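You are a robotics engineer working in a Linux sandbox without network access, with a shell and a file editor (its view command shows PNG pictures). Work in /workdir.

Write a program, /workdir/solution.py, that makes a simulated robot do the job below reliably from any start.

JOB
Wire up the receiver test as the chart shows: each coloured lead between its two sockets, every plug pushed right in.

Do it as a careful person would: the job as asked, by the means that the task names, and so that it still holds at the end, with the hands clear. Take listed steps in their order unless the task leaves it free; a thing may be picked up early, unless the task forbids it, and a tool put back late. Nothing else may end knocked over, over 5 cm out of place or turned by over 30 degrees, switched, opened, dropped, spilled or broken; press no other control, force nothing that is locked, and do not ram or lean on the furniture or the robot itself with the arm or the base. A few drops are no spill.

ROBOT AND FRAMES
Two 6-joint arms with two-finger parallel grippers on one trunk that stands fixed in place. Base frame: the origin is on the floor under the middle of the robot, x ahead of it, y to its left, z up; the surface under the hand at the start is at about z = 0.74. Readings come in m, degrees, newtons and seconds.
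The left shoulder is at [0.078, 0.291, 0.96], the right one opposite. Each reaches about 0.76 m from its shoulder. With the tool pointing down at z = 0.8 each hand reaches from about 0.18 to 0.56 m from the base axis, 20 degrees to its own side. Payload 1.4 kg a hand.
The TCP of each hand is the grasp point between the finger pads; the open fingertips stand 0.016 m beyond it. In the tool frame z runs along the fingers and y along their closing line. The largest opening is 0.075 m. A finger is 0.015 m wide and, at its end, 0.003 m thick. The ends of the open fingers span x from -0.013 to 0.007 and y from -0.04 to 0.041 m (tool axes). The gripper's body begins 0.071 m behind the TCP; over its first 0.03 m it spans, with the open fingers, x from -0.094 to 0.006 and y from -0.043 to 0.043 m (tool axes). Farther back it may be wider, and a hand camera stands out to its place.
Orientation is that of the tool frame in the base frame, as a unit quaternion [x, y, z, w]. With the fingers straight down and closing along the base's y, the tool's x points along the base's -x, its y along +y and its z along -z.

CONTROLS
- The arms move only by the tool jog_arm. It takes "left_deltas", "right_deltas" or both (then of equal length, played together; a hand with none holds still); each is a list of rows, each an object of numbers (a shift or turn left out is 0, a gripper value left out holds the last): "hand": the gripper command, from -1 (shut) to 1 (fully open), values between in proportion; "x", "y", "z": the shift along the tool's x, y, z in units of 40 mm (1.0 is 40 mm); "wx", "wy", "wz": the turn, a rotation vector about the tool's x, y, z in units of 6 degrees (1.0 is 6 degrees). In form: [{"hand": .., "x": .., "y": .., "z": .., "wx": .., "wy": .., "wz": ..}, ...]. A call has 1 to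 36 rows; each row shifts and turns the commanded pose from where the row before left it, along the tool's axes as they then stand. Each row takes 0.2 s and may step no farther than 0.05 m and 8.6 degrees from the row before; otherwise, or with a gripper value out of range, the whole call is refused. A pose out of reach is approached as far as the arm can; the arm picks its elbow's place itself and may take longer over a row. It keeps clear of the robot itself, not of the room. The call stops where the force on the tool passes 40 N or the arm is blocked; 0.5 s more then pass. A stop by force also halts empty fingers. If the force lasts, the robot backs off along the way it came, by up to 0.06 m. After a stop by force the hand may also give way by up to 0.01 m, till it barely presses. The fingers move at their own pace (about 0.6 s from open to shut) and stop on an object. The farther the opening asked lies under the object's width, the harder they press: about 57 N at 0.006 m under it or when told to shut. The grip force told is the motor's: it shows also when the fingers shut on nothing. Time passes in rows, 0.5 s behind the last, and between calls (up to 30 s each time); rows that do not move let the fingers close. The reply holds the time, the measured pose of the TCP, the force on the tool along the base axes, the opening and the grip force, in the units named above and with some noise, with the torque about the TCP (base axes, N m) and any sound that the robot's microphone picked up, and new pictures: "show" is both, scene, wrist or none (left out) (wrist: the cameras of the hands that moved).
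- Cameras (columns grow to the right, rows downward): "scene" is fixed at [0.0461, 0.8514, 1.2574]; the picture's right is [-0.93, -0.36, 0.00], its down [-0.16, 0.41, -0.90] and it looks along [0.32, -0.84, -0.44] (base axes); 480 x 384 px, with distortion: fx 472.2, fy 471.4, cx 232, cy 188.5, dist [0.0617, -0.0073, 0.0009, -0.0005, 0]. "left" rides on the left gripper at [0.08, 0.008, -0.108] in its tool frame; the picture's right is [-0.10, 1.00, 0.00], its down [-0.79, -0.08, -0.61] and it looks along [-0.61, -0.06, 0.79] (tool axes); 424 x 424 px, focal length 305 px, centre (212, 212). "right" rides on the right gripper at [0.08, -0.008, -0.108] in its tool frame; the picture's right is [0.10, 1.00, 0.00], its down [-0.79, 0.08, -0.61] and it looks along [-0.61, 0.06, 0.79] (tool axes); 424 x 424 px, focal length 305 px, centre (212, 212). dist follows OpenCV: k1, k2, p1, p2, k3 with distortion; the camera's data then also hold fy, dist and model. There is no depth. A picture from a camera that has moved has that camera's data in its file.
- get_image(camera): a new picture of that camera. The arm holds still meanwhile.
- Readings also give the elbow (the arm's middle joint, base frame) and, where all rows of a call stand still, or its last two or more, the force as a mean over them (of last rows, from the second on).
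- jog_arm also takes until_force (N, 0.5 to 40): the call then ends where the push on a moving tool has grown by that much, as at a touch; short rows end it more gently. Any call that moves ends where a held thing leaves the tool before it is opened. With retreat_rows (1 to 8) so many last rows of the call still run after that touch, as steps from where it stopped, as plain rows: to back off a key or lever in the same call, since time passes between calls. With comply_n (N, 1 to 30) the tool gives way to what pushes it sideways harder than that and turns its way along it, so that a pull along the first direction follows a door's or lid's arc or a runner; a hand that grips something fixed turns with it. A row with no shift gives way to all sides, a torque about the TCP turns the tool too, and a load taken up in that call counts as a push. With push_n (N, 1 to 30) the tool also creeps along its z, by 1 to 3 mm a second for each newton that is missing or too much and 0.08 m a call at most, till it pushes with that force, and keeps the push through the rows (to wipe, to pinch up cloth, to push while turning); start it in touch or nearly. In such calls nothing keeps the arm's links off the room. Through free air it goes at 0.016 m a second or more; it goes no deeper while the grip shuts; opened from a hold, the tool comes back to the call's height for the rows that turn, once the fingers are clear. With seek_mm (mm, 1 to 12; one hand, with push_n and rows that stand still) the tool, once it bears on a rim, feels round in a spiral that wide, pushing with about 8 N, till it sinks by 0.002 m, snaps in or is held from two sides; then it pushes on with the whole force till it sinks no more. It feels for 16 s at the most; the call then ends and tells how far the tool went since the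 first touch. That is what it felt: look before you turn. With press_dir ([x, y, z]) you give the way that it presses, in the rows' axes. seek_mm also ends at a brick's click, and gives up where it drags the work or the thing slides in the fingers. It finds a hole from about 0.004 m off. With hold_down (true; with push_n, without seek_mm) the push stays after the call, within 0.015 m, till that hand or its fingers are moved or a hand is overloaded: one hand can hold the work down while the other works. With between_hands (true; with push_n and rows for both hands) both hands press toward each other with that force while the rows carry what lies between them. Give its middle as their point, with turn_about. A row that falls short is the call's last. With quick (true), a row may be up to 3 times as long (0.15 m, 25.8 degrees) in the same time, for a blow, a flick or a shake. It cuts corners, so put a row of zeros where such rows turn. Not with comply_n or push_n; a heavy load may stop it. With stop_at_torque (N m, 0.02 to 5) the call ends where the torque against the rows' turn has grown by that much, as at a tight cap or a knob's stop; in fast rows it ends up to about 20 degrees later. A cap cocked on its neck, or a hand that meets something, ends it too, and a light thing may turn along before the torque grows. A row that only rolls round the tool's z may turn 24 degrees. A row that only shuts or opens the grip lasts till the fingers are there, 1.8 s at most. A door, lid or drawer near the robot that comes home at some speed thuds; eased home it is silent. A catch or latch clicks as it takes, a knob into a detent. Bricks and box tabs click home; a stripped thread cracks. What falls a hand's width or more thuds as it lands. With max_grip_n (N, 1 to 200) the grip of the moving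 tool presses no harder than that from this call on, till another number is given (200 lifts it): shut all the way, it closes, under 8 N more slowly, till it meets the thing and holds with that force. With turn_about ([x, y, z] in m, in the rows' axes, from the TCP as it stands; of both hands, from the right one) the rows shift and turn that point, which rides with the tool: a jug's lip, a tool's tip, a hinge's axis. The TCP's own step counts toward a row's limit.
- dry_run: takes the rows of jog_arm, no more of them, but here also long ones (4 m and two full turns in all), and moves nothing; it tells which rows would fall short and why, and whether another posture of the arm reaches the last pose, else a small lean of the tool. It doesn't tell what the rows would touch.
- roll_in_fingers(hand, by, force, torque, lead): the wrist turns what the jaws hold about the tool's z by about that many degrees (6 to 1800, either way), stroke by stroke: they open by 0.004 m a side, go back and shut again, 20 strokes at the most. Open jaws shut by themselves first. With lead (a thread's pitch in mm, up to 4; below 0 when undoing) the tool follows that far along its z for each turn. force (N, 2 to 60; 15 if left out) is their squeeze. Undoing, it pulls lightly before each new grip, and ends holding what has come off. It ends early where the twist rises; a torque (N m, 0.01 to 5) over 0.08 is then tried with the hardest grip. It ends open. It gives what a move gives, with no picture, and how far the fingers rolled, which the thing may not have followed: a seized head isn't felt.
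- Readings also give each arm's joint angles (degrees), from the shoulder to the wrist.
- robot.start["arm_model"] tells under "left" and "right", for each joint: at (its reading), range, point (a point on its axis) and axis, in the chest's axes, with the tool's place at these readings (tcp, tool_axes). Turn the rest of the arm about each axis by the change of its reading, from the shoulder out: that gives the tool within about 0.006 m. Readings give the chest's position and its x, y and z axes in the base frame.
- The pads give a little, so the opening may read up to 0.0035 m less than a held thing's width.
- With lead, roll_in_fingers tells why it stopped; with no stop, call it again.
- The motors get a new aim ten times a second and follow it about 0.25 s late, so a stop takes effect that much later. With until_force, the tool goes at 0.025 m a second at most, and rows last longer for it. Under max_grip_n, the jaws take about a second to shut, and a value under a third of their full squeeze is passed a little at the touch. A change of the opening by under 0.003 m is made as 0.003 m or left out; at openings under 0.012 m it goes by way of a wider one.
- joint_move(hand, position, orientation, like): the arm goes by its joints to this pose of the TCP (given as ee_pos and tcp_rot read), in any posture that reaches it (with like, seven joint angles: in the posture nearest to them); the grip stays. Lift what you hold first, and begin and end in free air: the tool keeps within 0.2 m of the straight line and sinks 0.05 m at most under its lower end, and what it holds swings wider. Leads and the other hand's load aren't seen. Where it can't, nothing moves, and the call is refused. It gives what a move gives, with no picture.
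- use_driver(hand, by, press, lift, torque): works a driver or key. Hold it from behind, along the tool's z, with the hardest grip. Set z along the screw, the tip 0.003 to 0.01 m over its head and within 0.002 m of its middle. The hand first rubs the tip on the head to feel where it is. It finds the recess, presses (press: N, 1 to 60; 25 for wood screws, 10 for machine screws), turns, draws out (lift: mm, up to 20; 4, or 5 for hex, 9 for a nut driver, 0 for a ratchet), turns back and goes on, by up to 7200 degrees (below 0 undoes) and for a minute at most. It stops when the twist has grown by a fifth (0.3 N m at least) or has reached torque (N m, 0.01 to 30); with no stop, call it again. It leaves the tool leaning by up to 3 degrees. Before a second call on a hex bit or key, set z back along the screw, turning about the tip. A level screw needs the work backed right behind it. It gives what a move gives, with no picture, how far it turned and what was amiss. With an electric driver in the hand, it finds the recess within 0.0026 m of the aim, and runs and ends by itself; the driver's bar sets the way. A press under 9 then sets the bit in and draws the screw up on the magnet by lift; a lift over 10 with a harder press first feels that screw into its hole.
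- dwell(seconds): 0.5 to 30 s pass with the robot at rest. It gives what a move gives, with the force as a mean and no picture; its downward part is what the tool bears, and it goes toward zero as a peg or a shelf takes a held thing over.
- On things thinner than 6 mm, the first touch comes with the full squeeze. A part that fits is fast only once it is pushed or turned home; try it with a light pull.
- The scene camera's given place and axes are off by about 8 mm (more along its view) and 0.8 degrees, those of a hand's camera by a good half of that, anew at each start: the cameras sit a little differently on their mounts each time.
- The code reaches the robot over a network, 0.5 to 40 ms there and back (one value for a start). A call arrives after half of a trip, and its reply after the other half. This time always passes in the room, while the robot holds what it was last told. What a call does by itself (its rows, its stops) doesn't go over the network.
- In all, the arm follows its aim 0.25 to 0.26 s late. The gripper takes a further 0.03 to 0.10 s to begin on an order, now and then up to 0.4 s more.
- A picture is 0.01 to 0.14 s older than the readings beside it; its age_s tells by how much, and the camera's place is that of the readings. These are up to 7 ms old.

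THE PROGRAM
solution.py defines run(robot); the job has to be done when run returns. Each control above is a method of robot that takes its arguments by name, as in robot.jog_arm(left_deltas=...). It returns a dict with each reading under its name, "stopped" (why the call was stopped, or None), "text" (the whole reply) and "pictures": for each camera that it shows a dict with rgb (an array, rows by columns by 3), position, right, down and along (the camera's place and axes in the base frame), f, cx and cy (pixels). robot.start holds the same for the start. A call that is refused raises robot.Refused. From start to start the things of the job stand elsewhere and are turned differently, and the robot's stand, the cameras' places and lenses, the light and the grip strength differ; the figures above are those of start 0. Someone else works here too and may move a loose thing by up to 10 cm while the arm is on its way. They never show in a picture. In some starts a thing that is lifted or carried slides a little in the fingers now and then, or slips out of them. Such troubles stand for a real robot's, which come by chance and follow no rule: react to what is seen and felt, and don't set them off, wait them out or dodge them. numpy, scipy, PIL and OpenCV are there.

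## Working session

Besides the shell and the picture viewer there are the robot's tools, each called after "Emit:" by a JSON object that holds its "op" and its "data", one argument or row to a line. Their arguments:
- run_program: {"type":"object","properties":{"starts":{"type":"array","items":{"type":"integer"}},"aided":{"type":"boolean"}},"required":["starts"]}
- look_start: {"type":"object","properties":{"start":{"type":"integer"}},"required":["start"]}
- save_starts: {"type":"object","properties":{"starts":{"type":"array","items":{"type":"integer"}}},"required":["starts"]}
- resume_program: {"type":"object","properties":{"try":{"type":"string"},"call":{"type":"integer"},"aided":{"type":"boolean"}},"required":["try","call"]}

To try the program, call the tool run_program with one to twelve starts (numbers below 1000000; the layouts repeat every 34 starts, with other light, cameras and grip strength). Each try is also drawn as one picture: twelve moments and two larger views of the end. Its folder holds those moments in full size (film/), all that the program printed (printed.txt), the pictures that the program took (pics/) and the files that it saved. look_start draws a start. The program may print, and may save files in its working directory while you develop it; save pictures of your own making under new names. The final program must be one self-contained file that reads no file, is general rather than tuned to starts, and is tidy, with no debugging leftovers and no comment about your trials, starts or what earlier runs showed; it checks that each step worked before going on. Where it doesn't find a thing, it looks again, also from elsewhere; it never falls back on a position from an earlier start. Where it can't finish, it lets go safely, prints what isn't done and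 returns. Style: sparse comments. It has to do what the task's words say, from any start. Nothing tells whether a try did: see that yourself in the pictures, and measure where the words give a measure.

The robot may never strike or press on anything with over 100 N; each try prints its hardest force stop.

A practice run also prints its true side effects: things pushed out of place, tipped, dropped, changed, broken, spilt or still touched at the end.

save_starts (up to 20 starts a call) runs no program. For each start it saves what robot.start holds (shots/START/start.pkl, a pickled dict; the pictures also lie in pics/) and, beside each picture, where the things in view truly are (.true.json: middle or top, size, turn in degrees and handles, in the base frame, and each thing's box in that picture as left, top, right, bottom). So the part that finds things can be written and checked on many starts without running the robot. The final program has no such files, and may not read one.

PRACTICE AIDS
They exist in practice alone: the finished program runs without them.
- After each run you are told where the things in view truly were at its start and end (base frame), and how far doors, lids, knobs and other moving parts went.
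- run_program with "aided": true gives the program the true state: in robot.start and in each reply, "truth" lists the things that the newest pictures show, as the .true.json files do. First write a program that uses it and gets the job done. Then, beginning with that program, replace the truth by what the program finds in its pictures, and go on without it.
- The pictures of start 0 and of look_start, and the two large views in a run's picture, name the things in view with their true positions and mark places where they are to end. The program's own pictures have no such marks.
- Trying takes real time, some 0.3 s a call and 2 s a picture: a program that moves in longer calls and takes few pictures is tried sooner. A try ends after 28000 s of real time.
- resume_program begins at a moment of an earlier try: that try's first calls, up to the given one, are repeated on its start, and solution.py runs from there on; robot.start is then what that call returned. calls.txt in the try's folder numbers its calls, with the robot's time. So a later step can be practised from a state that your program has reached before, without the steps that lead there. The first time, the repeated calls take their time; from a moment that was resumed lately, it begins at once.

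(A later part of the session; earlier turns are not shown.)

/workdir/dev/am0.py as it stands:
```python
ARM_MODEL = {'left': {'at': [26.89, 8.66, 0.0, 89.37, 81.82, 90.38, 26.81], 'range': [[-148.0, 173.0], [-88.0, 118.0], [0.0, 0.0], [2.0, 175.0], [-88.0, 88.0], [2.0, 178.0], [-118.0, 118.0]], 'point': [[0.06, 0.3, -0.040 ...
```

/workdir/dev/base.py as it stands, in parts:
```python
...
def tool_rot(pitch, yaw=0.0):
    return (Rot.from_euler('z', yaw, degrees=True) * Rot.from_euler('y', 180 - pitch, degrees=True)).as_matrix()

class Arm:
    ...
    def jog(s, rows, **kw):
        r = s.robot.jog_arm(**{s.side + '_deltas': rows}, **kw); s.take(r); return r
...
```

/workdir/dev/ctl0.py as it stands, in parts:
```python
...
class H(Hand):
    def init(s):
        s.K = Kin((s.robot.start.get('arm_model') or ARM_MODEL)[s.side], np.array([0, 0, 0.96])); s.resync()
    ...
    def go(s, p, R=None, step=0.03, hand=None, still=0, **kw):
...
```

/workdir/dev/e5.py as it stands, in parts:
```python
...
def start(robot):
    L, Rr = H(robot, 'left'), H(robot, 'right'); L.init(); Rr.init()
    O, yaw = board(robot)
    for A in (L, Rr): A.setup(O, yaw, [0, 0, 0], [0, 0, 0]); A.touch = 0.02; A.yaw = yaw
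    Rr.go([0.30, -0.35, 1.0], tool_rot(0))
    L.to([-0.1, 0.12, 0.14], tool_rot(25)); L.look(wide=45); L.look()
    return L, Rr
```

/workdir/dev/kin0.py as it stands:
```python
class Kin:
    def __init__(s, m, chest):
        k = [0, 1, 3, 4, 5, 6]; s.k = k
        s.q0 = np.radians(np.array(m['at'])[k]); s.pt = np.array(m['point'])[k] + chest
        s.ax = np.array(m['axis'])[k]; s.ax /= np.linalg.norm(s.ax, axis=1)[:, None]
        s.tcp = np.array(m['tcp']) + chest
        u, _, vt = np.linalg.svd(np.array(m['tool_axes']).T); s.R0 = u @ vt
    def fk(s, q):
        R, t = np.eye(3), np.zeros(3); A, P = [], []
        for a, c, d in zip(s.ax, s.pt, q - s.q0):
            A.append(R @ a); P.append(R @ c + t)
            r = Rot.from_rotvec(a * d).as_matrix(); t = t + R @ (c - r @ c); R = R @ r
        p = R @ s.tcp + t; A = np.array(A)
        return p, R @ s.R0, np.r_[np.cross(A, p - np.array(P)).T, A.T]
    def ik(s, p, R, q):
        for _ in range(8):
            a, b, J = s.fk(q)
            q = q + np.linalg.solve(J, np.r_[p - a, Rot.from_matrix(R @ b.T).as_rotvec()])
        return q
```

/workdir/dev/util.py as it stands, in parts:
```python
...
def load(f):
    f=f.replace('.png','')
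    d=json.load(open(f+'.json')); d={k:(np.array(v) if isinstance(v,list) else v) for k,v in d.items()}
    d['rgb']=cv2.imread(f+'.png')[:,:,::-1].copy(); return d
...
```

View /workdir/v/a.png

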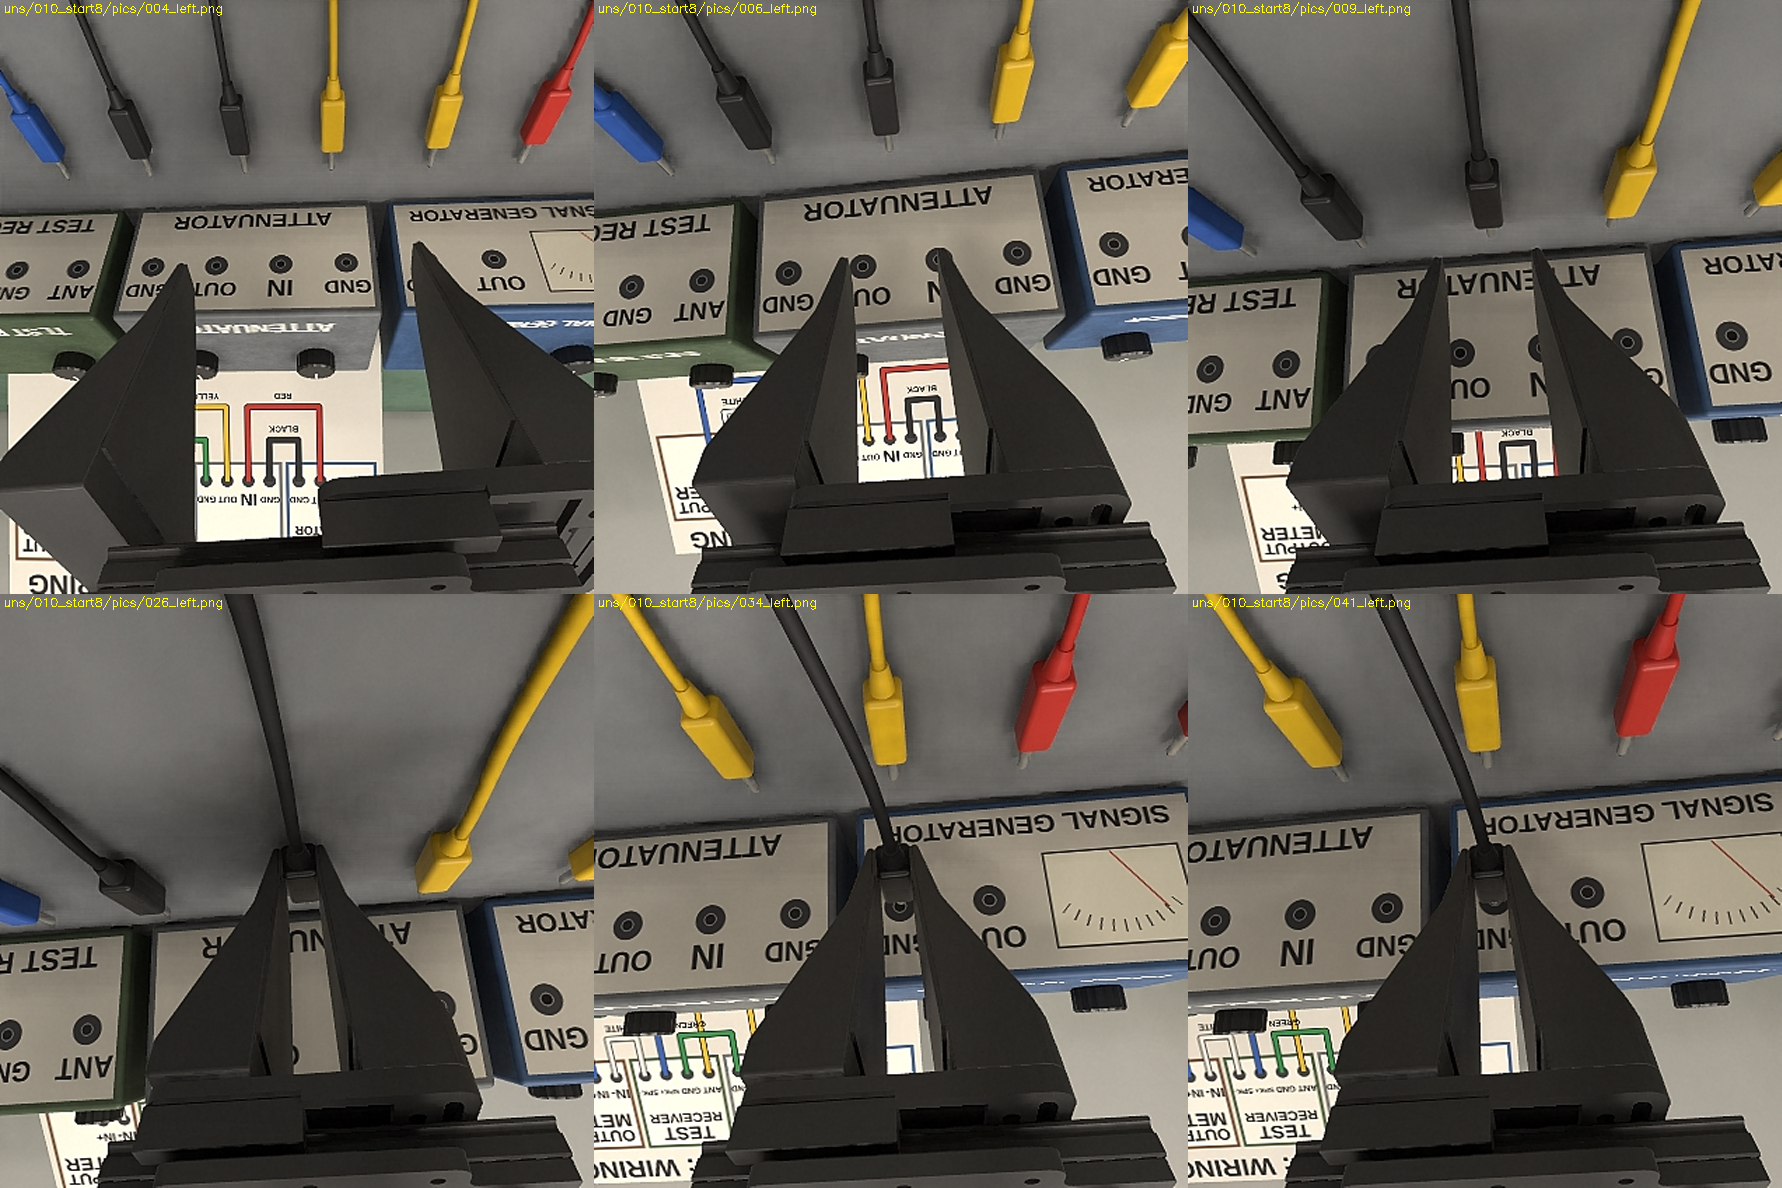

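```bash
cd /workdir/dev; python3 - <<'E'
exec(open('am0.py').read())
import numpy as np
np.set_printoptions(precision=4,suppress=True,linewidth=150)
for k,v in ARM_MODEL['left'].items(): print(k, v)
E
cat > e8.py <<'E'
def run(robot):
    A = H(robot, 'left'); A.init()
    A.go([0.40, 0.15, 0.92], tool_rot(33))
    q0 = A.K.ik(A.cp, A.cR, A.q()); D = []
    def cmd(tag, qs):
        rows = []
        for q in qs:
            p, R, _ = A.K.fk(q); rows += A.rows(p, R); A.cp, A.cR = p, R
        r = A.jog(rows)
        D.append((tag, qs[-1].copy(), A.p.copy(), A.R.copy(), np.array(r['left_joint angles']), A.F.copy(), r['time']))
    for j in range(5):
        st = np.radians(0.08)
        seq = list(range(1, 11)) + list(range(9, -7, -1)) + [0]
        for k in seq: cmd(('ramp', j), [q0 + np.eye(6)[j] * st * k])
    rng = np.random.default_rng(0)
    for k in range(8):
        cmd('rand', [q0 + np.radians(rng.uniform(-1, 1, 6))])
        cmd('dither', [q0 + np.radians(a) * np.array([.7, 1, -1, 1, 1, 1]) for a in np.linspace(1.0, 0.2, 12) * (-1) ** np.arange(12)] + [q0])
    for k in range(8):
        cmd('rand', [q0 + np.radians(rng.uniform(-1, 1, 6))])
        d = np.radians(np.array([.7, 1, -1, 1, 1, 1]))
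        cmd('approach', [q0 - 1.3 * d, q0 - 1.3 * d, q0 - 0.6 * d, q0 - 0.2 * d, q0])
    pickle.dump((q0, D), open('id.pkl', 'wb'))
E
cat base.py vis0.py kin0.py am0.py ctl0.py e8.py > ../solution.py
```

```text
at [26.89, 8.66, 0.0, 89.37, 81.82, 90.38, 26.81]
range [[-148.0, 173.0], [-88.0, 118.0], [0.0, 0.0], [2.0, 175.0], [-88.0, 88.0], [2.0, 178.0], [-118.0, 118.0]]
point [[0.06, 0.3, -0.0409], [0.0778, 0.2909, 0.0], [0.0778, 0.2909, 0.0], [0.1133, 0.273, 0.261], [0.3371, 0.1594, 0.2862], [0.3725, 0.1415, 0.2123], [0.3375, 0.1595, 0.1769]]
axis [[0.0, 0.0, -1.0], [0.4523, 0.8919, 0.0], [0.0, 0.0, 0.0], [0.4523, 0.8919, 0.0], [0.4523, 0.8919, 0.0], [0.8919, -0.4523, 0.0026], [-0.0053, -0.0047, 1.0]]
slides [False, False, False, False, False, False, False]
tcp [0.2942, 0.1602, 0.0456]
tool_axes [[-1.0, 0.0015, -0.0053], [0.0015, 1.0, 0.0047], [0.0053, 0.0047, -1.0]]
```

Emit:
{"op": "run_program", "data": {
  "starts": [8],
  "aided": true
}}

```text
start 8: the program ran to its end; ended at 147 s after 168 calls; force stops 0; side effects: none; picture: runs/011_start8/film.png
truly, at the start (base frame, m): red test lead middle [0.344, 0.35, 0.753]; red banana plug middle [0.431, 0.381, 0.756], turned -89.0 degrees; red banana plug middle [0.432, 0.323, 0.756], turned -89.0 degrees; black test lead middle [0.348, 0.13, 0.753]; black banana plug middle [0.435, 0.161, 0.756], turned -89.0 degrees; black banana plug middle [0.436, 0.103, 0.756], turned -89.0 degrees; yellow test lead middle [0.346, 0.24, 0.753]; yellow banana plug middle [0.433, 0.271, 0.756], turned -89.0 degrees; yellow banana plug middle [0.434, 0.213, 0.756], turned -89.0 degrees; green test lead middle [0.351, -0.089, 0.753]; green banana plug middle [0.438, -0.059, 0.756], turned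 -89.0 degrees; green banana plug middle [0.439, -0.117, 0.756], turned -89.0 degrees; blue test lead middle [0.349, 0.02, 0.753]; blue banana plug middle [0.436, 0.051, 0.756], turned -89.0 degrees; blue banana plug middle [0.437, -0.007, 0.756], turned -89.0 degrees; white test lead middle [0.353, -0.199, 0.753]
truly, at the end (base frame, m): red test lead middle [0.344, 0.35, 0.753]; red banana plug middle [0.431, 0.381, 0.756], turned -89.0 degrees; red banana plug middle [0.432, 0.323, 0.756], turned -89.0 degrees; black test lead middle [0.348, 0.13, 0.753]; black banana plug middle [0.435, 0.161, 0.756], turned -89.0 degrees; black banana plug middle [0.436, 0.103, 0.756], turned -89.0 degrees; yellow test lead middle [0.346, 0.24, 0.753]; yellow banana plug middle [0.433, 0.271, 0.756], turned -89.0 degrees; yellow banana plug middle [0.434, 0.213, 0.756], turned -89.0 degrees; green test lead middle [0.351, -0.089, 0.753]; green banana plug middle [0.438, -0.059, 0.756], turned -89.0 degrees; green banana plug middle [0.439, -0.117, 0.756], turned -89.0 degrees; blue test lead middle [0.349, 0.02, 0.753]; blue banana plug middle [0.436, 0.051, 0.756], turned -89.0 degrees; blue banana plug middle [0.437, -0.007, 0.756], turned -89.0 degrees; white test lead middle [0.353, -0.199, 0.753]
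```

```bash
cd /workdir/dev; cat > t4.py <<'E'
import pickle, numpy as np
from scipy.spatial.transform import Rotation as Rot
np.set_printoptions(precision=2, suppress=True, linewidth=170)
exec(open('kin0.py').read()); exec(open('am0.py').read())
st=pickle.load(open('../shots/8/start.pkl','rb'))
K=Kin(st['arm_model']['left'],np.array([0,0,.96]))
q0,D=pickle.load(open('../runs/011_start8/id.pkl','rb'))
p0,R0,J=K.fk(q0); print(np.degrees(q0)); print(J[:3]*np.pi/180*1000)
for tag,qc,p,R,ja,F,t in D:
    q=K.ik(p,R,q0)
    print(tag, np.degrees(qc-q0), np.degrees(q-q0), ja[K.k]-np.degrees(q0).round(1), (p-p0)*1000)
E
python3 t4.py
```

```text
[ 27.65   5.56 115.54  28.98 104.64  23.72]
[[-2.62 -0.62 -4.68 -3.52  1.15 -0.  ]
 [-5.93  0.32  2.45  1.84  2.66 -0.77]
 [-0.   -6.12 -5.67 -1.47  0.38 -0.  ]]
('ramp', 0) [0.08 0.   0.   0.   0.   0.  ] [-0.25  0.04 -0.75  0.51 -0.46 -0.27] [-0.3  0.  -0.8  0.6 -0.4 -0.3] [ 1.8 -0.4  3.1]
('ramp', 0) [0.16 0.   0.   0.   0.   0.  ] [-0.04  0.18 -0.74  0.51 -0.4  -0.06] [-0.1  0.2 -0.8  0.6 -0.3 -0.1] [ 1.2 -1.6  2.2]
('ramp', 0) [0.24 0.   0.   0.   0.   0.  ] [-0.03  0.17 -0.72  0.51 -0.39 -0.05] [-0.1  0.2 -0.8  0.5 -0.3 -0.1] [ 1.1 -1.6  2.2]
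('ramp', 0) [0.32 0.   0.   0.   0.   0.  ] [-0.03  0.17 -0.72  0.51 -0.39 -0.05] [-0.1  0.2 -0.8  0.6 -0.3 -0.1] [ 1.1 -1.6  2.2]
('ramp', 0) [0.4 0.  0.  0.  0.  0. ] [ 0.21  0.23 -0.9   0.68 -0.27  0.17] [ 0.2  0.2 -0.8  0.6 -0.2  0.2] [ 0.8 -3.   2.6]
('ramp', 0) [0.48 0.   0.   0.   0.   0.  ] [ 0.32  0.26 -0.51  0.3  -0.18  0.02] [ 0.3  0.2 -0.4  0.2 -0.1  0.1] [ 0.1 -3.   0.8]
('ramp', 0) [0.56 0.   0.   0.   0.   0.  ] [ 0.32  0.25 -0.53  0.33 -0.18  0.02] [ 0.3  0.1 -0.4  0.2 -0.2  0. ] [ 0.1 -3.   0.9]
('ramp', 0) [0.64 0.   0.   0.   0.   0.  ] [ 0.32  0.25 -0.53  0.33 -0.18  0.02] [ 0.3  0.1 -0.4  0.2 -0.2  0. ] [ 0.1 -3.   0.9]
('ramp', 0) [0.72 0.   0.   0.   0.   0.  ] [ 0.43  0.16 -0.39  0.25 -0.25  0.03] [ 0.4  0.1 -0.4  0.3 -0.1  0.1] [-0.6 -3.7  0.8]
('ramp', 0) [0.8 0.  0.  0.  0.  0. ] [ 0.45  0.16 -0.4   0.24 -0.28 -0.07] [ 0.4  0.1 -0.4  0.2 -0.2 -0.1] [-0.6 -3.8  0.8]
('ramp', 0) [0.72 0.   0.   0.   0.   0.  ] [ 0.39  0.16 -0.36  0.2  -0.3  -0.12] [ 0.4  0.1 -0.4  0.2 -0.3 -0.1] [-0.5 -3.5  0.7]
('ramp', 0) [0.64 0.   0.   0.   0.   0.  ] [ 0.42  0.15 -0.36  0.21 -0.29 -0.1 ] [ 0.4  0.1 -0.4  0.2 -0.2  0. ] [-0.6 -3.6  0.7]
('ramp', 0) [0.56 0.   0.   0.   0.   0.  ] [ 0.33  0.12 -0.3   0.18 -0.3  -0.07] [ 0.3  0.1 -0.3  0.2 -0.2 -0.1] [-0.5 -3.1  0.6]
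('ramp', 0) [0.48 0.   0.   0.   0.   0.  ] [ 0.32  0.11 -0.29  0.17 -0.31 -0.08] [ 0.3  0.1 -0.3  0.2 -0.2 -0.1] [-0.5 -3.   0.6]
('ramp', 0) [0.4 0.  0.  0.  0.  0. ] [ 0.24  0.11 -0.27  0.13 -0.35 -0.15] [ 0.2  0.1 -0.3  0.2 -0.2 -0.1] [-0.3 -2.6  0.5]
('ramp', 0) [0.32 0.   0.   0.   0.   0.  ] [ 0.36  0.18 -0.28  0.24 -0.23 -0.03] [ 0.3  0.1 -0.2  0.2 -0.2 -0.1] [-0.9 -2.9 -0. ]
('ramp', 0) [0.24 0.   0.   0.   0.   0.  ] [ 0.3   0.2  -0.2   0.27 -0.32 -0.06] [ 0.3  0.1 -0.1  0.2 -0.2  0. ] [-1.3 -2.5 -0.6]
('ramp', 0) [0.16 0.   0.   0.   0.   0.  ] [ 0.13  0.2  -0.22  0.25 -0.4  -0.21] [ 0.1  0.1 -0.1  0.2 -0.2 -0.1] [-0.8 -1.7 -0.5]
('ramp', 0) [0.08 0.   0.   0.   0.   0.  ] [ 0.13  0.2  -0.22  0.25 -0.4  -0.21] [ 0.1  0.1 -0.1  0.2 -0.2 -0.1] [-0.8 -1.7 -0.5]
('ramp', 0) [0. 0. 0. 0. 0. 0.] [ 0.26  0.16 -0.14  0.18  0.15  0.13] [ 0.2  0.1 -0.1  0.2  0.3  0.1] [-0.6 -1.2 -0.4]
('ramp', 0) [-0.08  0.    0.    0.    0.    0.  ] [ 0.19  0.18 -0.16  0.17  0.12  0.06] [ 0.2  0.1 -0.1  0.2  0.2  0.1] [-0.3 -0.9 -0.4]
('ramp', 0) [-0.16  0.    0.    0.    0.    0.  ] [ 0.15  0.18 -0.16  0.17  0.13  0.14] [ 0.1  0.1 -0.1  0.2  0.2  0.1] [-0.2 -0.7 -0.4]
('ramp', 0) [-0.24  0.    0.    0.    0.    0.  ] [ 0.05  0.13 -0.13  0.16  0.08  0.05] [ 0.   0.1 -0.1  0.2  0.2  0.1] [-0.1 -0.1 -0.3]
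('ramp', 0) [-0.32  0.    0.    0.    0.    0.  ] [ 0.04  0.18 -0.19  0.22  0.17  0.02] [ 0.   0.1 -0.1  0.2  0.2  0. ] [ 0.1  0.2 -0.3]
('ramp', 0) [-0.4  0.   0.   0.   0.   0. ] [-0.01  0.1  -0.1   0.2   0.15 -0.02] [-0.1  0.1 -0.1  0.2  0.2  0. ] [-0.1  0.6 -0.3]
('ramp', 0) [-0.48  0.    0.    0.    0.    0.  ] [-0.31  0.12 -0.06  0.14  0.13 -0.2 ] [-0.3  0.1 -0.1  0.2  0.2 -0.2] [ 0.7  2.5 -0.5]
('ramp', 0) [0. 0. 0. 0. 0. 0.] [-0.09  0.16 -0.09  0.1   0.08 -0.21] [-0.1  0.1 -0.1  0.1  0.2 -0.1] [ 0.3  0.9 -0.6]
('ramp', 1) [0.   0.08 0.   0.   0.   0.  ] [-0.09  0.16 -0.09  0.1   0.08 -0.21] [-0.1  0.1 -0.1  0.1  0.2 -0.1] [ 0.3  0.9 -0.6]
('ramp', 1) [0.   0.16 0.   0.   0.   0.  ] [-0.01  0.17 -0.1   0.12  0.12 -0.13] [ 0.   0.1  0.   0.1  0.2 -0.1] [ 0.1  0.5 -0.6]
('ramp', 1) [0.   0.24 0.   0.   0.   0.  ] [ 0.06  0.14 -0.07  0.13  0.16 -0.07] [ 0.   0.1  0.   0.1  0.2 -0.1] [-0.2  0.2 -0.6]
('ramp', 1) [0.   0.32 0.   0.   0.   0.  ] [ 0.04  0.15 -0.1   0.15  0.14 -0.09] [ 0.   0.1  0.   0.1  0.2 -0.1] [-0.1  0.3 -0.5]
('ramp', 1) [0.  0.4 0.  0.  0.  0. ] [ 0.07  0.17 -0.11  0.14  0.16 -0.06] [ 0.   0.1  0.   0.1  0.2 -0.1] [-0.1  0.1 -0.6]
('ramp', 1) [0.   0.48 0.   0.   0.   0.  ] [ 0.02  0.24 -0.16  0.19  0.02  0.06] [-0.1  0.1  0.   0.1  0.  -0.1] [-0.1 -0.1 -0.8]
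('ramp', 1) [0.   0.56 0.   0.   0.   0.  ] [-0.01  0.21 -0.16  0.21  0.01  0.03] [-0.1  0.1  0.   0.1  0.  -0.1] [-0.1  0.1 -0.7]
('ramp', 1) [0.   0.64 0.   0.   0.   0.  ] [-0.13  0.21 -0.13  0.15 -0.05 -0.08] [-0.2  0.1  0.   0.   0.  -0.1] [ 0.2  0.7 -0.8]
('ramp', 1) [0.   0.72 0.   0.   0.   0.  ] [-0.22  0.2  -0.09  0.1  -0.1  -0.16] [-0.3  0.1  0.   0.   0.  -0.1] [ 0.4  1.2 -0.9]
('ramp', 1) [0.  0.8 0.  0.  0.  0. ] [-0.13  0.45 -0.02  0.07 -0.09 -0.16] [-0.2  0.4  0.   0.1  0.  -0.1] [-0.2  0.9 -2.8]
('ramp', 1) [0.   0.72 0.   0.   0.   0.  ] [ 0.02  0.42 -0.01  0.11 -0.04 -0.14] [ 0.   0.4  0.   0.2  0.  -0.1] [-0.7  0.2 -2.7]
('ramp', 1) [0.   0.64 0.   0.   0.   0.  ] [-0.01  0.45 -0.05  0.12 -0.03 -0.05] [-0.1  0.4  0.   0.1  0.   0. ] [-0.5  0.3 -2.7]
('ramp', 1) [0.   0.56 0.   0.   0.   0.  ] [-0.01  0.45 -0.05  0.12 -0.03 -0.05] [-0.1  0.4  0.   0.1  0.   0. ] [-0.5  0.3 -2.7]
('ramp', 1) [0.   0.48 0.   0.   0.   0.  ] [-0.02  0.47 -0.07  0.12 -0.03 -0.06] [-0.1  0.4  0.   0.1  0.   0. ] [-0.4  0.3 -2.7]
('ramp', 1) [0.  0.4 0.  0.  0.  0. ] [-0.02  0.47 -0.07  0.12 -0.03 -0.06] [-0.1  0.4  0.   0.1  0.   0. ] [-0.4  0.3 -2.7]
('ramp', 1) [0.   0.32 0.   0.   0.   0.  ] [-0.11  0.43 -0.04  0.12 -0.07 -0.14] [-0.2  0.4  0.   0.1  0.  -0.1] [-0.3  0.8 -2.6]
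('ramp', 1) [0.   0.24 0.   0.   0.   0.  ] [-0.02  0.4  -0.06  0.19 -0.03 -0.06] [-0.1  0.4 -0.1  0.2  0.  -0.1] [-0.6  0.4 -2.4]
('ramp', 1) [0.   0.16 0.   0.   0.   0.  ] [-0.22  0.37 -0.08  0.26 -0.24 -0.07] [-0.2  0.4 -0.1  0.3 -0.1 -0.1] [-0.5  1.1 -2.3]
('ramp', 1) [0.   0.08 0.   0.   0.   0.  ] [-0.2   0.38 -0.11  0.29 -0.24 -0.06] [-0.2  0.4 -0.1  0.3 -0.1 -0.1] [-0.5  1.  -2.2]
('ramp', 1) [0. 0. 0. 0. 0. 0.] [ 0.01  0.33 -0.06  0.16  0.03 -0.05] [-0.1  0.4 -0.1  0.2  0.1  0. ] [-0.5  0.3 -1.9]
('ramp', 1) [ 0.   -0.08  0.    0.    0.    0.  ] [-0.    0.31 -0.06  0.18  0.02 -0.07] [-0.1  0.3 -0.1  0.2  0.   0. ] [-0.5  0.4 -1.8]
('ramp', 1) [ 0.   -0.16  0.    0.    0.    0.  ] [-0.1   0.38 -0.09  0.13  0.   -0.05] [-0.2  0.3 -0.1  0.2  0.  -0.1] [ 0.   0.8 -2. ]
('ramp', 1) [ 0.   -0.24  0.    0.    0.    0.  ] [-0.01  0.39 -0.1   0.14  0.02 -0.08] [-0.1  0.3 -0.1  0.2  0.  -0.1] [-0.2  0.3 -2. ]
('ramp', 1) [ 0.   -0.32  0.    0.    0.    0.  ] [-0.1   0.35 -0.15  0.22  0.   -0.05] [-0.2  0.3 -0.1  0.2  0.  -0.1] [ 0.   0.8 -1.6]
('ramp', 1) [ 0.  -0.4  0.   0.   0.   0. ] [-0.02  0.33 -0.14  0.22  0.01 -0.08] [-0.1  0.3 -0.1  0.3  0.  -0.1] [-0.3  0.4 -1.6]
('ramp', 1) [ 0.   -0.48  0.    0.    0.    0.  ] [-0.05 -0.14 -0.16  0.19  0.02 -0.07] [-0.1 -0.2 -0.1  0.2  0.   0. ] [0.3 0.3 1.5]
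('ramp', 1) [0. 0. 0. 0. 0. 0.] [-0.11 -0.09 -0.16  0.23 -0.06 -0.1 ] [-0.1 -0.1 -0.1  0.2  0.  -0.1] [0.2 0.6 1.1]
('ramp', 2) [0.   0.   0.08 0.   0.   0.  ] [ 0.05 -0.15 -0.06  0.11  0.03 -0.1 ] [ 0.  -0.2 -0.1  0.2  0.   0. ] [-0.1 -0.1  1.1]
('ramp', 2) [0.   0.   0.16 0.   0.   0.  ] [ 0.05 -0.13 -0.02  0.26 -0.05 -0.04] [ 0.  -0.2  0.1  0.2  0.   0. ] [-0.9 -0.   0.5]
('ramp', 2) [0.   0.   0.24 0.   0.   0.  ] [-0.05 -0.12  0.05  0.16 -0.1  -0.13] [-0.1 -0.2  0.1  0.2  0.   0. ] [-0.7  0.5  0.2]
('ramp', 2) [0.   0.   0.32 0.   0.   0.  ] [-0.11 -0.07  0.2   0.   -0.   -0.09] [-0.2 -0.2  0.3 -0.1  0.  -0.1] [-0.6  1.2 -0.7]
('ramp', 2) [0.  0.  0.4 0.  0.  0. ] [ 0.01 -0.07  0.3   0.02 -0.01 -0.07] [ 0.  -0.2  0.4  0.   0.   0. ] [-1.5  0.7 -1.3]
('ramp', 2) [0.   0.   0.48 0.   0.   0.  ] [-0.09 -0.1   0.44  0.03 -0.09 -0.01] [-0.1 -0.2  0.6 -0.1  0.   0. ] [-2.   1.4 -2. ]
('ramp', 2) [0.   0.   0.56 0.   0.   0.  ] [-0.16 -0.11  0.49 -0.02 -0.13 -0.08] [-0.2 -0.2  0.6 -0.1  0.  -0.1] [-1.9  1.8 -2.1]
('ramp', 2) [0.   0.   0.64 0.   0.   0.  ] [-0.05 -0.17  0.8  -0.2   0.03  0.  ] [-0.1 -0.2  0.9 -0.2  0.   0. ] [-2.8  1.9 -3.2]
('ramp', 2) [0.   0.   0.72 0.   0.   0.  ] [-0.23 -0.17  1.11 -0.35 -0.15 -0.11] [-0.2 -0.2  1.1 -0.3  0.   0. ] [-3.5  3.1 -4.8]
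('ramp', 2) [0.  0.  0.8 0.  0.  0. ] [-0.11 -0.23  1.19 -0.44 -0.05 -0.03] [-0.2 -0.2  1.1 -0.3  0.   0. ] [-3.7  2.6 -4.7]
('ramp', 2) [0.   0.   0.72 0.   0.   0.  ] [-0.14 -0.16  1.1  -0.34 -0.13 -0.14] [-0.2 -0.2  1.1 -0.3  0.   0. ] [-3.7  2.6 -4.8]
('ramp', 2) [0.   0.   0.64 0.   0.   0.  ] [-0.14 -0.17  1.08 -0.31 -0.13 -0.14] [-0.2 -0.2  1.1 -0.3  0.   0. ] [-3.7  2.6 -4.7]
('ramp', 2) [0.   0.   0.56 0.   0.   0.  ] [-0.06 -0.06  0.93 -0.07 -0.05 -0.06] [-0.1 -0.2  1.  -0.1  0.   0. ] [-4.   2.4 -4.8]
('ramp', 2) [0.   0.   0.48 0.   0.   0.  ] [ 0.01 -0.03  0.9  -0.05 -0.02  0.01] [ 0.  -0.2  1.  -0.1  0.   0. ] [-4.1  2.  -4.8]
('ramp', 2) [0.  0.  0.4 0.  0.  0. ] [-0.02 -0.21  0.71  0.02 -0.03 -0.06] [-0.1 -0.2  0.7  0.1  0.   0. ] [-3.3  1.8 -2.8]
('ramp', 2) [0.   0.   0.32 0.   0.   0.  ] [-0.03 -0.19  0.69  0.02 -0.03 -0.06] [-0.1 -0.2  0.7  0.1  0.   0. ] [-3.2  1.8 -2.8]
('ramp', 2) [0.   0.   0.24 0.   0.   0.  ] [-0.06 -0.11  0.18  0.3  -0.11 -0.1 ] [-0.1 -0.1  0.2  0.3  0.  -0.1] [-1.8  1.1 -0.8]
('ramp', 2) [0.   0.   0.16 0.   0.   0.  ] [-0.07 -0.13  0.17  0.34 -0.08  0.  ] [-0.1 -0.1  0.2  0.3  0.  -0.1] [-1.8  1.2 -0.7]
('ramp', 2) [0.   0.   0.08 0.   0.   0.  ] [ 0.07 -0.08 -0.1   0.44  0.01 -0.02] [ 0.  -0.2  0.   0.4  0.   0. ] [-1.2  0.2  0.4]
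('ramp', 2) [0. 0. 0. 0. 0. 0.] [-0.04 -0.15 -0.02  0.42 -0.01 -0.  ] [-0.1 -0.1  0.   0.4  0.   0. ] [-1.2  0.9  0.4]
('ramp', 2) [ 0.    0.   -0.08  0.    0.    0.  ] [-0.05 -0.01 -0.34  0.58 -0.04 -0.12] [-0.1 -0.1 -0.2  0.5  0.  -0.1] [-0.4  0.5  1.1]
('ramp', 2) [ 0.    0.   -0.16  0.    0.    0.  ] [-0.21 -0.18 -0.12 -0.06 -0.18 -0.09] [-0.2 -0.2 -0.2  0.  -0.1 -0.1] [1.2 0.4 1.8]
('ramp', 2) [ 0.    0.   -0.24  0.    0.    0.  ] [-0.11 -0.1  -0.19 -0.01 -0.06 -0.14] [-0.2 -0.1 -0.2  0.1 -0.1 -0.1] [1.2 0.1 1.7]
('ramp', 2) [ 0.    0.   -0.32  0.    0.    0.  ] [-0.13 -0.12 -0.19  0.01 -0.07 -0.15] [-0.2 -0.1 -0.2  0.1 -0.1 -0.1] [1.2 0.2 1.8]
('ramp', 2) [ 0.   0.  -0.4  0.   0.   0. ] [-0.   -0.02 -0.26  0.   -0.   -0.04] [-0.1 -0.1 -0.2  0.1 -0.1 -0.1] [ 1.2 -0.6  1.6]
('ramp', 2) [ 0.    0.   -0.48  0.    0.    0.  ] [-0.02 -0.04 -0.26  0.02 -0.01 -0.05] [-0.1 -0.1 -0.2  0.1 -0.1 -0.1] [ 1.2 -0.5  1.7]
('ramp', 2) [0. 0. 0. 0. 0. 0.] [-0.16 -0.2  -0.07 -0.29 -0.07 -0.1 ] [-0.2 -0.2 -0.1 -0.2 -0.1 -0.1] [1.8 0.1 2. ]
('ramp', 3) [0.   0.   0.   0.08 0.   0.  ] [-0.16 -0.2  -0.07 -0.29 -0.07 -0.1 ] [-0.2 -0.2 -0.1 -0.2 -0.1 -0.1] [1.8 0.1 2. ]
('ramp', 3) [0.   0.   0.   0.16 0.   0.  ] [-0.09 -0.14 -0.09  0.06 -0.11 -0.09] [-0.2 -0.1 -0.1  0.1 -0.1  0. ] [0.4 0.2 1.2]
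('ramp', 3) [0.   0.   0.   0.24 0.   0.  ] [-0.08 -0.06 -0.21  0.22 -0.14 -0.05] [-0.1 -0.1 -0.1  0.1 -0.1  0. ] [ 0.3 -0.   1.2]
('ramp', 3) [0.   0.   0.   0.32 0.   0.  ] [ 0.08 -0.09 -0.26  0.36  0.01 -0.04] [ 0.  -0.1 -0.1  0.2  0.1  0. ] [-0.2 -0.4  1.5]
('ramp', 3) [0.  0.  0.  0.4 0.  0. ] [ 0.06 -0.1  -0.23  0.33 -0.   -0.06] [ 0.  -0.1 -0.1  0.2  0.   0. ] [-0.2 -0.3  1.4]
('ramp', 3) [0.   0.   0.   0.48 0.   0.  ] [ 0.01 -0.11 -0.24  0.36  0.    0.01] [ 0.  -0.2 -0.1  0.2  0.   0. ] [-0.1 -0.   1.5]
('ramp', 3) [0.   0.   0.   0.56 0.   0.  ] [ 0.11 -0.1  -0.2   0.32  0.02 -0.01] [ 0.1 -0.1 -0.1  0.2  0.1  0. ] [-0.4 -0.5  1.3]
('ramp', 3) [0.   0.   0.   0.64 0.   0.  ] [-0.11 -0.14 -0.14  0.47 -0.15 -0.05] [-0.2 -0.2 -0.1  0.5 -0.1  0. ] [-0.8  0.8  0.9]
('ramp', 3) [0.   0.   0.   0.72 0.   0.  ] [-0.13 -0.14 -0.12  0.48 -0.17 -0.05] [-0.2 -0.2 -0.1  0.5 -0.1  0. ] [-0.9  0.9  0.8]
('ramp', 3) [0.  0.  0.  0.8 0.  0. ] [-0.13 -0.14 -0.12  0.48 -0.17 -0.05] [-0.2 -0.2 -0.1  0.5 -0.1  0. ] [-0.9  0.9  0.8]
('ramp', 3) [0.   0.   0.   0.72 0.   0.  ] [-0.01 -0.14 -0.13  0.5  -0.14 -0.06] [-0.1 -0.1 -0.1  0.5 -0.1  0. ] [-1.2  0.3  0.8]
('ramp', 3) [0.   0.   0.   0.64 0.   0.  ] [-0.01 -0.13 -0.11  0.47 -0.14 -0.06] [-0.1 -0.2 -0.1  0.5 -0.1  0. ] [-1.2  0.3  0.7]
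('ramp', 3) [0.   0.   0.   0.56 0.   0.  ] [-0.05 -0.13 -0.11  0.48 -0.13  0.02] [-0.1 -0.1 -0.1  0.5 -0.1  0. ] [-1.1  0.5  0.7]
('ramp', 3) [0.   0.   0.   0.48 0.   0.  ] [-0.18 -0.15 -0.09  0.44 -0.2  -0.1 ] [-0.2 -0.1 -0.1  0.5 -0.1  0. ] [-0.8  1.2  0.7]
('ramp', 3) [0.  0.  0.  0.4 0.  0. ] [-0.06 -0.11 -0.12  0.46 -0.13  0.01] [-0.1 -0.1 -0.1  0.5 -0.1  0. ] [-1.   0.5  0.6]
('ramp', 3) [0.   0.   0.   0.32 0.   0.  ] [ 0.03 -0.05 -0.22  0.48 -0.11 -0.04] [ 0.  -0.1 -0.1  0.4  0.   0. ] [-0.8 -0.1  0.8]
('ramp', 3) [0.   0.   0.   0.24 0.   0.  ] [-0.13 -0.   -0.27  0.47 -0.13  0.05] [-0.2 -0.1 -0.1  0.4 -0.1  0. ] [-0.2  0.6  0.8]
('ramp', 3) [0.   0.   0.   0.16 0.   0.  ] [-0.13 -0.   -0.27  0.47 -0.13  0.05] [-0.2 -0.1 -0.1  0.4 -0.1  0. ] [-0.2  0.6  0.8]
('ramp', 3) [0.   0.   0.   0.08 0.   0.  ] [-0.07 -0.   -0.24  0.45 -0.13 -0.01] [-0.1 -0.1 -0.1  0.4 -0.1  0. ] [-0.4  0.3  0.7]
('ramp', 3) [0. 0. 0. 0. 0. 0.] [-0.12  0.01 -0.26  0.44 -0.15 -0.05] [-0.2 -0.1 -0.1  0.4 -0.1  0. ] [-0.2  0.5  0.7]
('ramp', 3) [ 0.    0.    0.   -0.08  0.    0.  ] [-0.12  0.01 -0.26  0.44 -0.15 -0.05] [-0.2 -0.1 -0.1  0.4 -0.1  0. ] [-0.2  0.5  0.7]
('ramp', 3) [ 0.    0.    0.   -0.16  0.    0.  ] [-0.08  0.11 -0.22  0.38 -0.05 -0.03] [-0.2  0.  -0.1  0.4 -0.1  0. ] [-0.2  0.6 -0. ]
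('ramp', 3) [ 0.    0.    0.   -0.24  0.    0.  ] [-0.12  0.06 -0.15 -0.34 -0.09 -0.03] [-0.2  0.  -0.1 -0.4  0.   0. ] [ 2.1 -0.5  1. ]
('ramp', 3) [ 0.    0.    0.   -0.32  0.    0.  ] [-0.08  0.06 -0.16 -0.33 -0.07  0.  ] [-0.1  0.  -0.1 -0.4  0.   0. ] [ 2.  -0.7  1. ]
('ramp', 3) [ 0.   0.   0.  -0.4  0.   0. ] [-0.06  0.05 -0.14 -0.34 -0.09 -0.09] [-0.1  0.  -0.1 -0.4  0.   0. ] [ 1.9 -0.8  1. ]
('ramp', 3) [ 0.    0.    0.   -0.48  0.    0.  ] [-0.04  0.07 -0.14 -0.36 -0.08 -0.08] [-0.1  0.  -0.1 -0.4  0.   0. ] [ 1.9 -0.9  0.9]
('ramp', 3) [0. 0. 0. 0. 0. 0.] [-0.06  0.05 -0.2  -0.13 -0.    0.03] [-0.1  0.  -0.1 -0.2  0.   0. ] [ 1.5 -0.4  1. ]
('ramp', 4) [0.   0.   0.   0.   0.08 0.  ] [-0.03  0.05 -0.17 -0.15  0.01  0.05] [-0.1  0.  -0.1 -0.2  0.   0. ] [ 1.4 -0.5  0.9]
('ramp', 4) [0.   0.   0.   0.   0.16 0.  ] [ 0.01  0.05 -0.17 -0.15  0.   -0.03] [-0.1  0.  -0.1 -0.1  0.   0. ] [ 1.3 -0.7  0.9]
('ramp', 4) [0.   0.   0.   0.   0.24 0.  ] [-0.13  0.04 -0.15 -0.17 -0.04 -0.04] [-0.2  0.  -0.1 -0.2  0.  -0.1] [ 1.6 -0.   0.9]
('ramp', 4) [0.   0.   0.   0.   0.32 0.  ] [-0.07  0.05 -0.17 -0.16 -0.01  0.01] [-0.1  0.  -0.1 -0.1  0.   0. ] [ 1.5 -0.3  0.9]
('ramp', 4) [0.  0.  0.  0.  0.4 0. ] [-0.14  0.02 -0.16 -0.16 -0.04 -0.05] [-0.2  0.  -0.1 -0.2  0.   0. ] [1.6 0.1 1. ]
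('ramp', 4) [0.   0.   0.   0.   0.48 0.  ] [-0.14  0.02 -0.16 -0.16 -0.04 -0.05] [-0.2  0.  -0.1 -0.1  0.   0. ] [1.6 0.1 1. ]
('ramp', 4) [0.   0.   0.   0.   0.56 0.  ] [-0.14  0.03 -0.14 -0.18 -0.04 -0.05] [-0.2  0.  -0.1 -0.1  0.   0. ] [1.6 0.1 0.9]
('ramp', 4) [0.   0.   0.   0.   0.64 0.  ] [-0.03  0.05 -0.16 -0.08  0.46 -0.06] [-0.1  0.  -0.1 -0.1  0.4 -0.1] [1.6 0.9 0.9]
('ramp', 4) [0.   0.   0.   0.   0.72 0.  ] [-0.07  0.07 -0.18 -0.09  0.44 -0.1 ] [-0.2  0.  -0.1 -0.1  0.3 -0.2] [1.8 1.1 0.9]
('ramp', 4) [0.  0.  0.  0.  0.8 0. ] [-0.11  0.05 -0.15 -0.1   0.42 -0.13] [-0.2  0.  -0.1 -0.1  0.3 -0.2] [1.8 1.3 0.9]
('ramp', 4) [0.   0.   0.   0.   0.72 0.  ] [-0.11  0.05 -0.15 -0.1   0.42 -0.13] [-0.2  0.  -0.1 -0.1  0.4 -0.2] [1.8 1.3 0.9]
('ramp', 4) [0.   0.   0.   0.   0.64 0.  ] [-0.11  0.05 -0.15 -0.1   0.42 -0.13] [-0.2  0.  -0.1 -0.1  0.4 -0.2] [1.8 1.3 0.9]
('ramp', 4) [0.   0.   0.   0.   0.56 0.  ] [-0.08  0.   -0.1  -0.17  0.3  -0.2 ] [-0.1  0.  -0.1 -0.1  0.4 -0.2] [1.6 0.9 0.9]
('ramp', 4) [0.   0.   0.   0.   0.48 0.  ] [ 0.07  0.08 -0.18 -0.04  0.31 -0.15] [ 0.   0.  -0.1 -0.1  0.4 -0.1] [ 1.1 -0.   0.7]
('ramp', 4) [0.  0.  0.  0.  0.4 0. ] [-0.08  0.09 -0.24 -0.01  0.26 -0.17] [-0.1  0.  -0.1 -0.1  0.3 -0.1] [1.6 0.7 0.9]
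('ramp', 4) [0.   0.   0.   0.   0.32 0.  ] [-0.13  0.05 -0.18 -0.08  0.13 -0.2 ] [-0.1  0.  -0.1 -0.1  0.3 -0.1] [1.6 0.7 0.9]
('ramp', 4) [0.   0.   0.   0.   0.24 0.  ] [-0.22  0.09 -0.16 -0.11  0.22 -0.19] [-0.3  0.   0.  -0.2  0.3 -0.2] [1.9 1.5 0.6]
('ramp', 4) [0.   0.   0.   0.   0.16 0.  ] [ 0.03  0.02 -0.11 -0.09  0.21 -0.05] [ 0.   0.   0.  -0.2  0.3 -0.1] [ 1.  -0.   0.7]
('ramp', 4) [0.   0.   0.   0.   0.08 0.  ] [-0.15 -0.01 -0.03  0.   -0.11 -0.24] [-0.2  0.   0.   0.   0.  -0.1] [0.4 0.7 0.2]
('ramp', 4) [0. 0. 0. 0. 0. 0.] [-0.13  0.01 -0.03 -0.02 -0.1  -0.23] [-0.2  0.   0.   0.   0.  -0.1] [0.4 0.6 0.1]
('ramp', 4) [ 0.    0.    0.    0.   -0.08  0.  ] [-0.13  0.01 -0.03 -0.02 -0.1  -0.23] [-0.2  0.   0.   0.   0.  -0.1] [0.4 0.6 0.1]
('ramp', 4) [ 0.    0.    0.    0.   -0.16  0.  ] [-0.13 -0.   -0.04  0.01 -0.1  -0.23] [-0.2  0.  -0.1  0.   0.  -0.1] [0.4 0.6 0.2]
('ramp', 4) [ 0.    0.    0.    0.   -0.24  0.  ] [-0.11  0.01 -0.05  0.01 -0.09 -0.21] [-0.1  0.   0.   0.   0.  -0.1] [0.4 0.5 0.2]
('ramp', 4) [ 0.    0.    0.    0.   -0.32  0.  ] [-0.01  0.04 -0.14  0.09 -0.04 -0.12] [ 0.   0.  -0.1  0.   0.1 -0.1] [ 0.3 -0.1  0.4]
('ramp', 4) [ 0.   0.   0.   0.  -0.4  0. ] [-0.02  0.06 -0.16  0.09 -0.04 -0.13] [ 0.   0.  -0.1  0.   0.1 -0.1] [ 0.4 -0.1  0.4]
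('ramp', 4) [ 0.    0.    0.    0.   -0.48  0.  ] [-0.05  0.07 -0.18  0.15  0.07 -0.07] [-0.1  0.   0.   0.   0.  -0.1] [0.5 0.4 0.4]
('ramp', 4) [0. 0. 0. 0. 0. 0.] [-0.24  0.06 -0.12  0.07  0.01 -0.12] [-0.3  0.   0.   0.   0.  -0.1] [0.9 1.4 0.2]
rand [ 0.27 -0.46 -0.92 -0.97  0.63  0.83] [ 0.04 -0.   -0.5  -0.49  0.23  0.32] [ 0.   0.  -0.4 -0.6  0.3  0.3] [ 4.2 -2.   3.7]
dither [0. 0. 0. 0. 0. 0.] [-0.3   0.04 -0.03  0.07 -0.4  -0.42] [-0.3  0.   0.   0.1 -0.2 -0.3] [ 0.2  1.1 -0.3]
rand [ 0.21  0.46  0.09  0.87  0.63 -0.99] [-0.06  0.05 -0.02  0.62 -0.03 -1.04] [-0.1  0.1  0.   0.6  0.1 -0.9] [-2.   2.2 -1.1]
dither [0. 0. 0. 0. 0. 0.] [-0.17  0.13 -0.03  0.2  -0.26 -0.18] [-0.2  0.   0.1  0.1 -0.2 -0.1] [-0.5  0.8 -1. ]
rand [ 0.71 -0.93  0.46 -0.65  0.73  0.08] [ 0.25 -0.51  0.09 -0.11  0.34 -0.04] [ 0.2 -0.5  0.1 -0.2  0.3  0. ] [ 0.  -0.7  2.9]
dither [0. 0. 0. 0. 0. 0.] [-0.22  0.16 -0.22  0.42 -0.12 -0.38] [-0.3  0.1 -0.1  0.4 -0.1 -0.3] [-0.1  1.6 -0.4]
rand [-0.4  -0.15 -0.94 -0.75  0.34  0.29] [-0.64  0.13 -0.59 -0.39 -0.09 -0.13] [-0.7  0.1 -0.6 -0.3  0.   0. ] [5.6 1.6 3.1]
dither [0. 0. 0. 0. 0. 0.] [-0.16  0.05 -0.02  0.13  0.07 -0.16] [-0.2  0.   0.1  0.1  0.1 -0.2] [ 0.1  1.5 -0.4]
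rand [ 0.23 -0.23  0.99  0.96  0.37  0.3 ] [-0.07 -0.05  0.91  0.38  0.08 -0.16] [-0.1  0.   0.8  0.5  0.2 -0.1] [-5.3  3.7 -5.3]
dither [0. 0. 0. 0. 0. 0.] [-0.07  0.16  0.    0.04  0.15  0.04] [-0.1  0.1  0.1  0.   0.1  0. ] [ 0.1  0.9 -1. ]
rand [ 0.38 -0.22 -0.73  0.44  0.05 -0.38] [ 0.1   0.14 -0.11  0.11  0.01 -0.24] [ 0.1  0.1  0.   0.   0.2 -0.1] [-0.2 -0.4 -0.4]
dither [0. 0. 0. 0. 0. 0.] [-0.16  0.06 -0.01 -0.16 -0.24 -0.35] [-0.2  0.   0.1 -0.2 -0.2 -0.3] [ 0.7  0.3 -0.2]
rand [-0.03  0.78  0.87 -0.28  0.14 -0.36] [-0.11  0.16  0.27 -0.15 -0.02 -0.31] [-0.2  0.1  0.3 -0.1  0.  -0.3] [-0.6  1.3 -2.3]
dither [0. 0. 0. 0. 0. 0.] [-0.13  0.25 -0.01  0.11 -0.14 -0.17] [-0.2  0.1  0.1  0.  -0.1 -0.1] [-0.3  0.8 -1.7]
rand [ 0.19 -0.32 -0.22  0.78 -0.55  0.25] [-0.13 -0.07  0.03  0.47 -0.53 -0.05] [-0.2 -0.2  0.1  0.4 -0.6  0. ] [-2.   0.3 -0.6]
dither [0. 0. 0. 0. 0. 0.] [-0.04  0.04  0.01  0.21 -0.08 -0.22] [-0.1  0.   0.1  0.2 -0.1 -0.3] [-0.8  0.6 -0.6]
rand [-0.83  0.67  0.57 -0.52  0.75 -0.88] [-0.65  0.04  0.12 -0.1   0.39 -0.87] [-0.7  0.   0.2 -0.1  0.3 -0.8] [ 1.9  5.7 -0.6]
approach [0. 0. 0. 0. 0. 0.] [-0.3  -0.43  0.28  0.03 -0.28 -0.36] [-0.4 -0.5  0.3  0.  -0.3 -0.4] [-0.7  1.9  0.9]
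rand [-0.33 -0.7  -0.1   0.59 -0.54 -0.9 ] [-0.47 -0.47  0.21  0.32 -0.42 -0.71] [-0.5 -0.6  0.3  0.2 -0.4 -0.8] [-1.1  3.2  1. ]
approach [0. 0. 0. 0. 0. 0.] [-0.35 -0.99  1.12 -0.53 -0.63 -0.59] [-0.4 -1.   1.1 -0.5 -0.6 -0.5] [-2.6  2.3  0.2]
rand [-0.19 -0.6  -0.82  0.16 -0.4   0.34] [-0.39 -0.85 -0.16 -0.14 -0.51 -0.17] [-0.4 -0.9 -0.1 -0.2 -0.5 -0.2] [2.2 0.2 6.2]
approach [0. 0. 0. 0. 0. 0.] [-0.34 -0.8   0.79 -0.45 -0.41 -0.41] [-0.4 -0.9  0.9 -0.6 -0.3 -0.4] [-1.2  2.1  0.9]
rand [-0.6   0.88 -0.27 -0.79  0.26  0.85] [-0.58  0.45  0.03 -0.53  0.15  0.57] [-0.6  0.3  0.1 -0.6  0.2  0.6] [ 3.1  2.7 -2.1]
approach [0. 0. 0. 0. 0. 0.] [-0.28 -0.69  1.09 -0.78 -0.24 -0.26] [-0.4 -0.7  1.1 -0.8 -0.3 -0.2] [-1.5  2.2 -0.9]
rand [-0.12  0.91 -0.   -0.15  0.24  0.99] [-0.44  0.16  0.69 -0.52 -0.19  0.37] [-0.5  0.1  0.7 -0.5 -0.1  0.4] [-0.6  2.6 -4.2]
approach [0. 0. 0. 0. 0. 0.] [-0.38 -0.61  0.76 -0.34 -0.43 -0.41] [-0.5 -0.7  0.9 -0.5 -0.5 -0.4] [-1.5  2.5 -0.3]
rand [ 0.9  -0.08  0.52 -0.01  0.06  0.57] [ 0.6  -0.59  0.81 -0.35 -0.02  0.35] [ 0.5 -0.6  0.9 -0.4  0.   0.3] [-3.8 -2.7 -0.5]
approach [0. 0. 0. 0. 0. 0.] [-0.14 -0.78  0.62  0.04 -0.03 -0.15] [-0.2 -0.8  0.7  0.   0.  -0.2] [-2.2  2.2  1.2]
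rand [-0.17  0.47  0.42  0.86 -0.77  0.46] [-0.09 -0.12  0.51  0.76 -0.46  0.06] [-0.2 -0.2  0.6  0.7 -0.4  0.1] [-5.3  1.9 -3.4]
approach [0. 0. 0. 0. 0. 0.] [ 0.04 -0.6   0.63 -0.02  0.02  0.04] [ 0.  -0.7  0.7 -0.1  0.   0. ] [-2.6  1.1  0.1]
rand [ 0.85  0.94 -0.97  0.73  0.96  0.91] [ 0.88  0.59 -0.47  0.36  0.75  0.99] [ 0.8  0.6 -0.5  0.4  0.6  0.9] [-0.9 -4.3 -1.2]
approach [0. 0. 0. 0. 0. 0.] [ 0.03 -0.35  0.51 -0.48 -0.46 -0.36] [ 0.  -0.4  0.6 -0.5 -0.5 -0.4] [-1.1 -0.9 -0.2]
```

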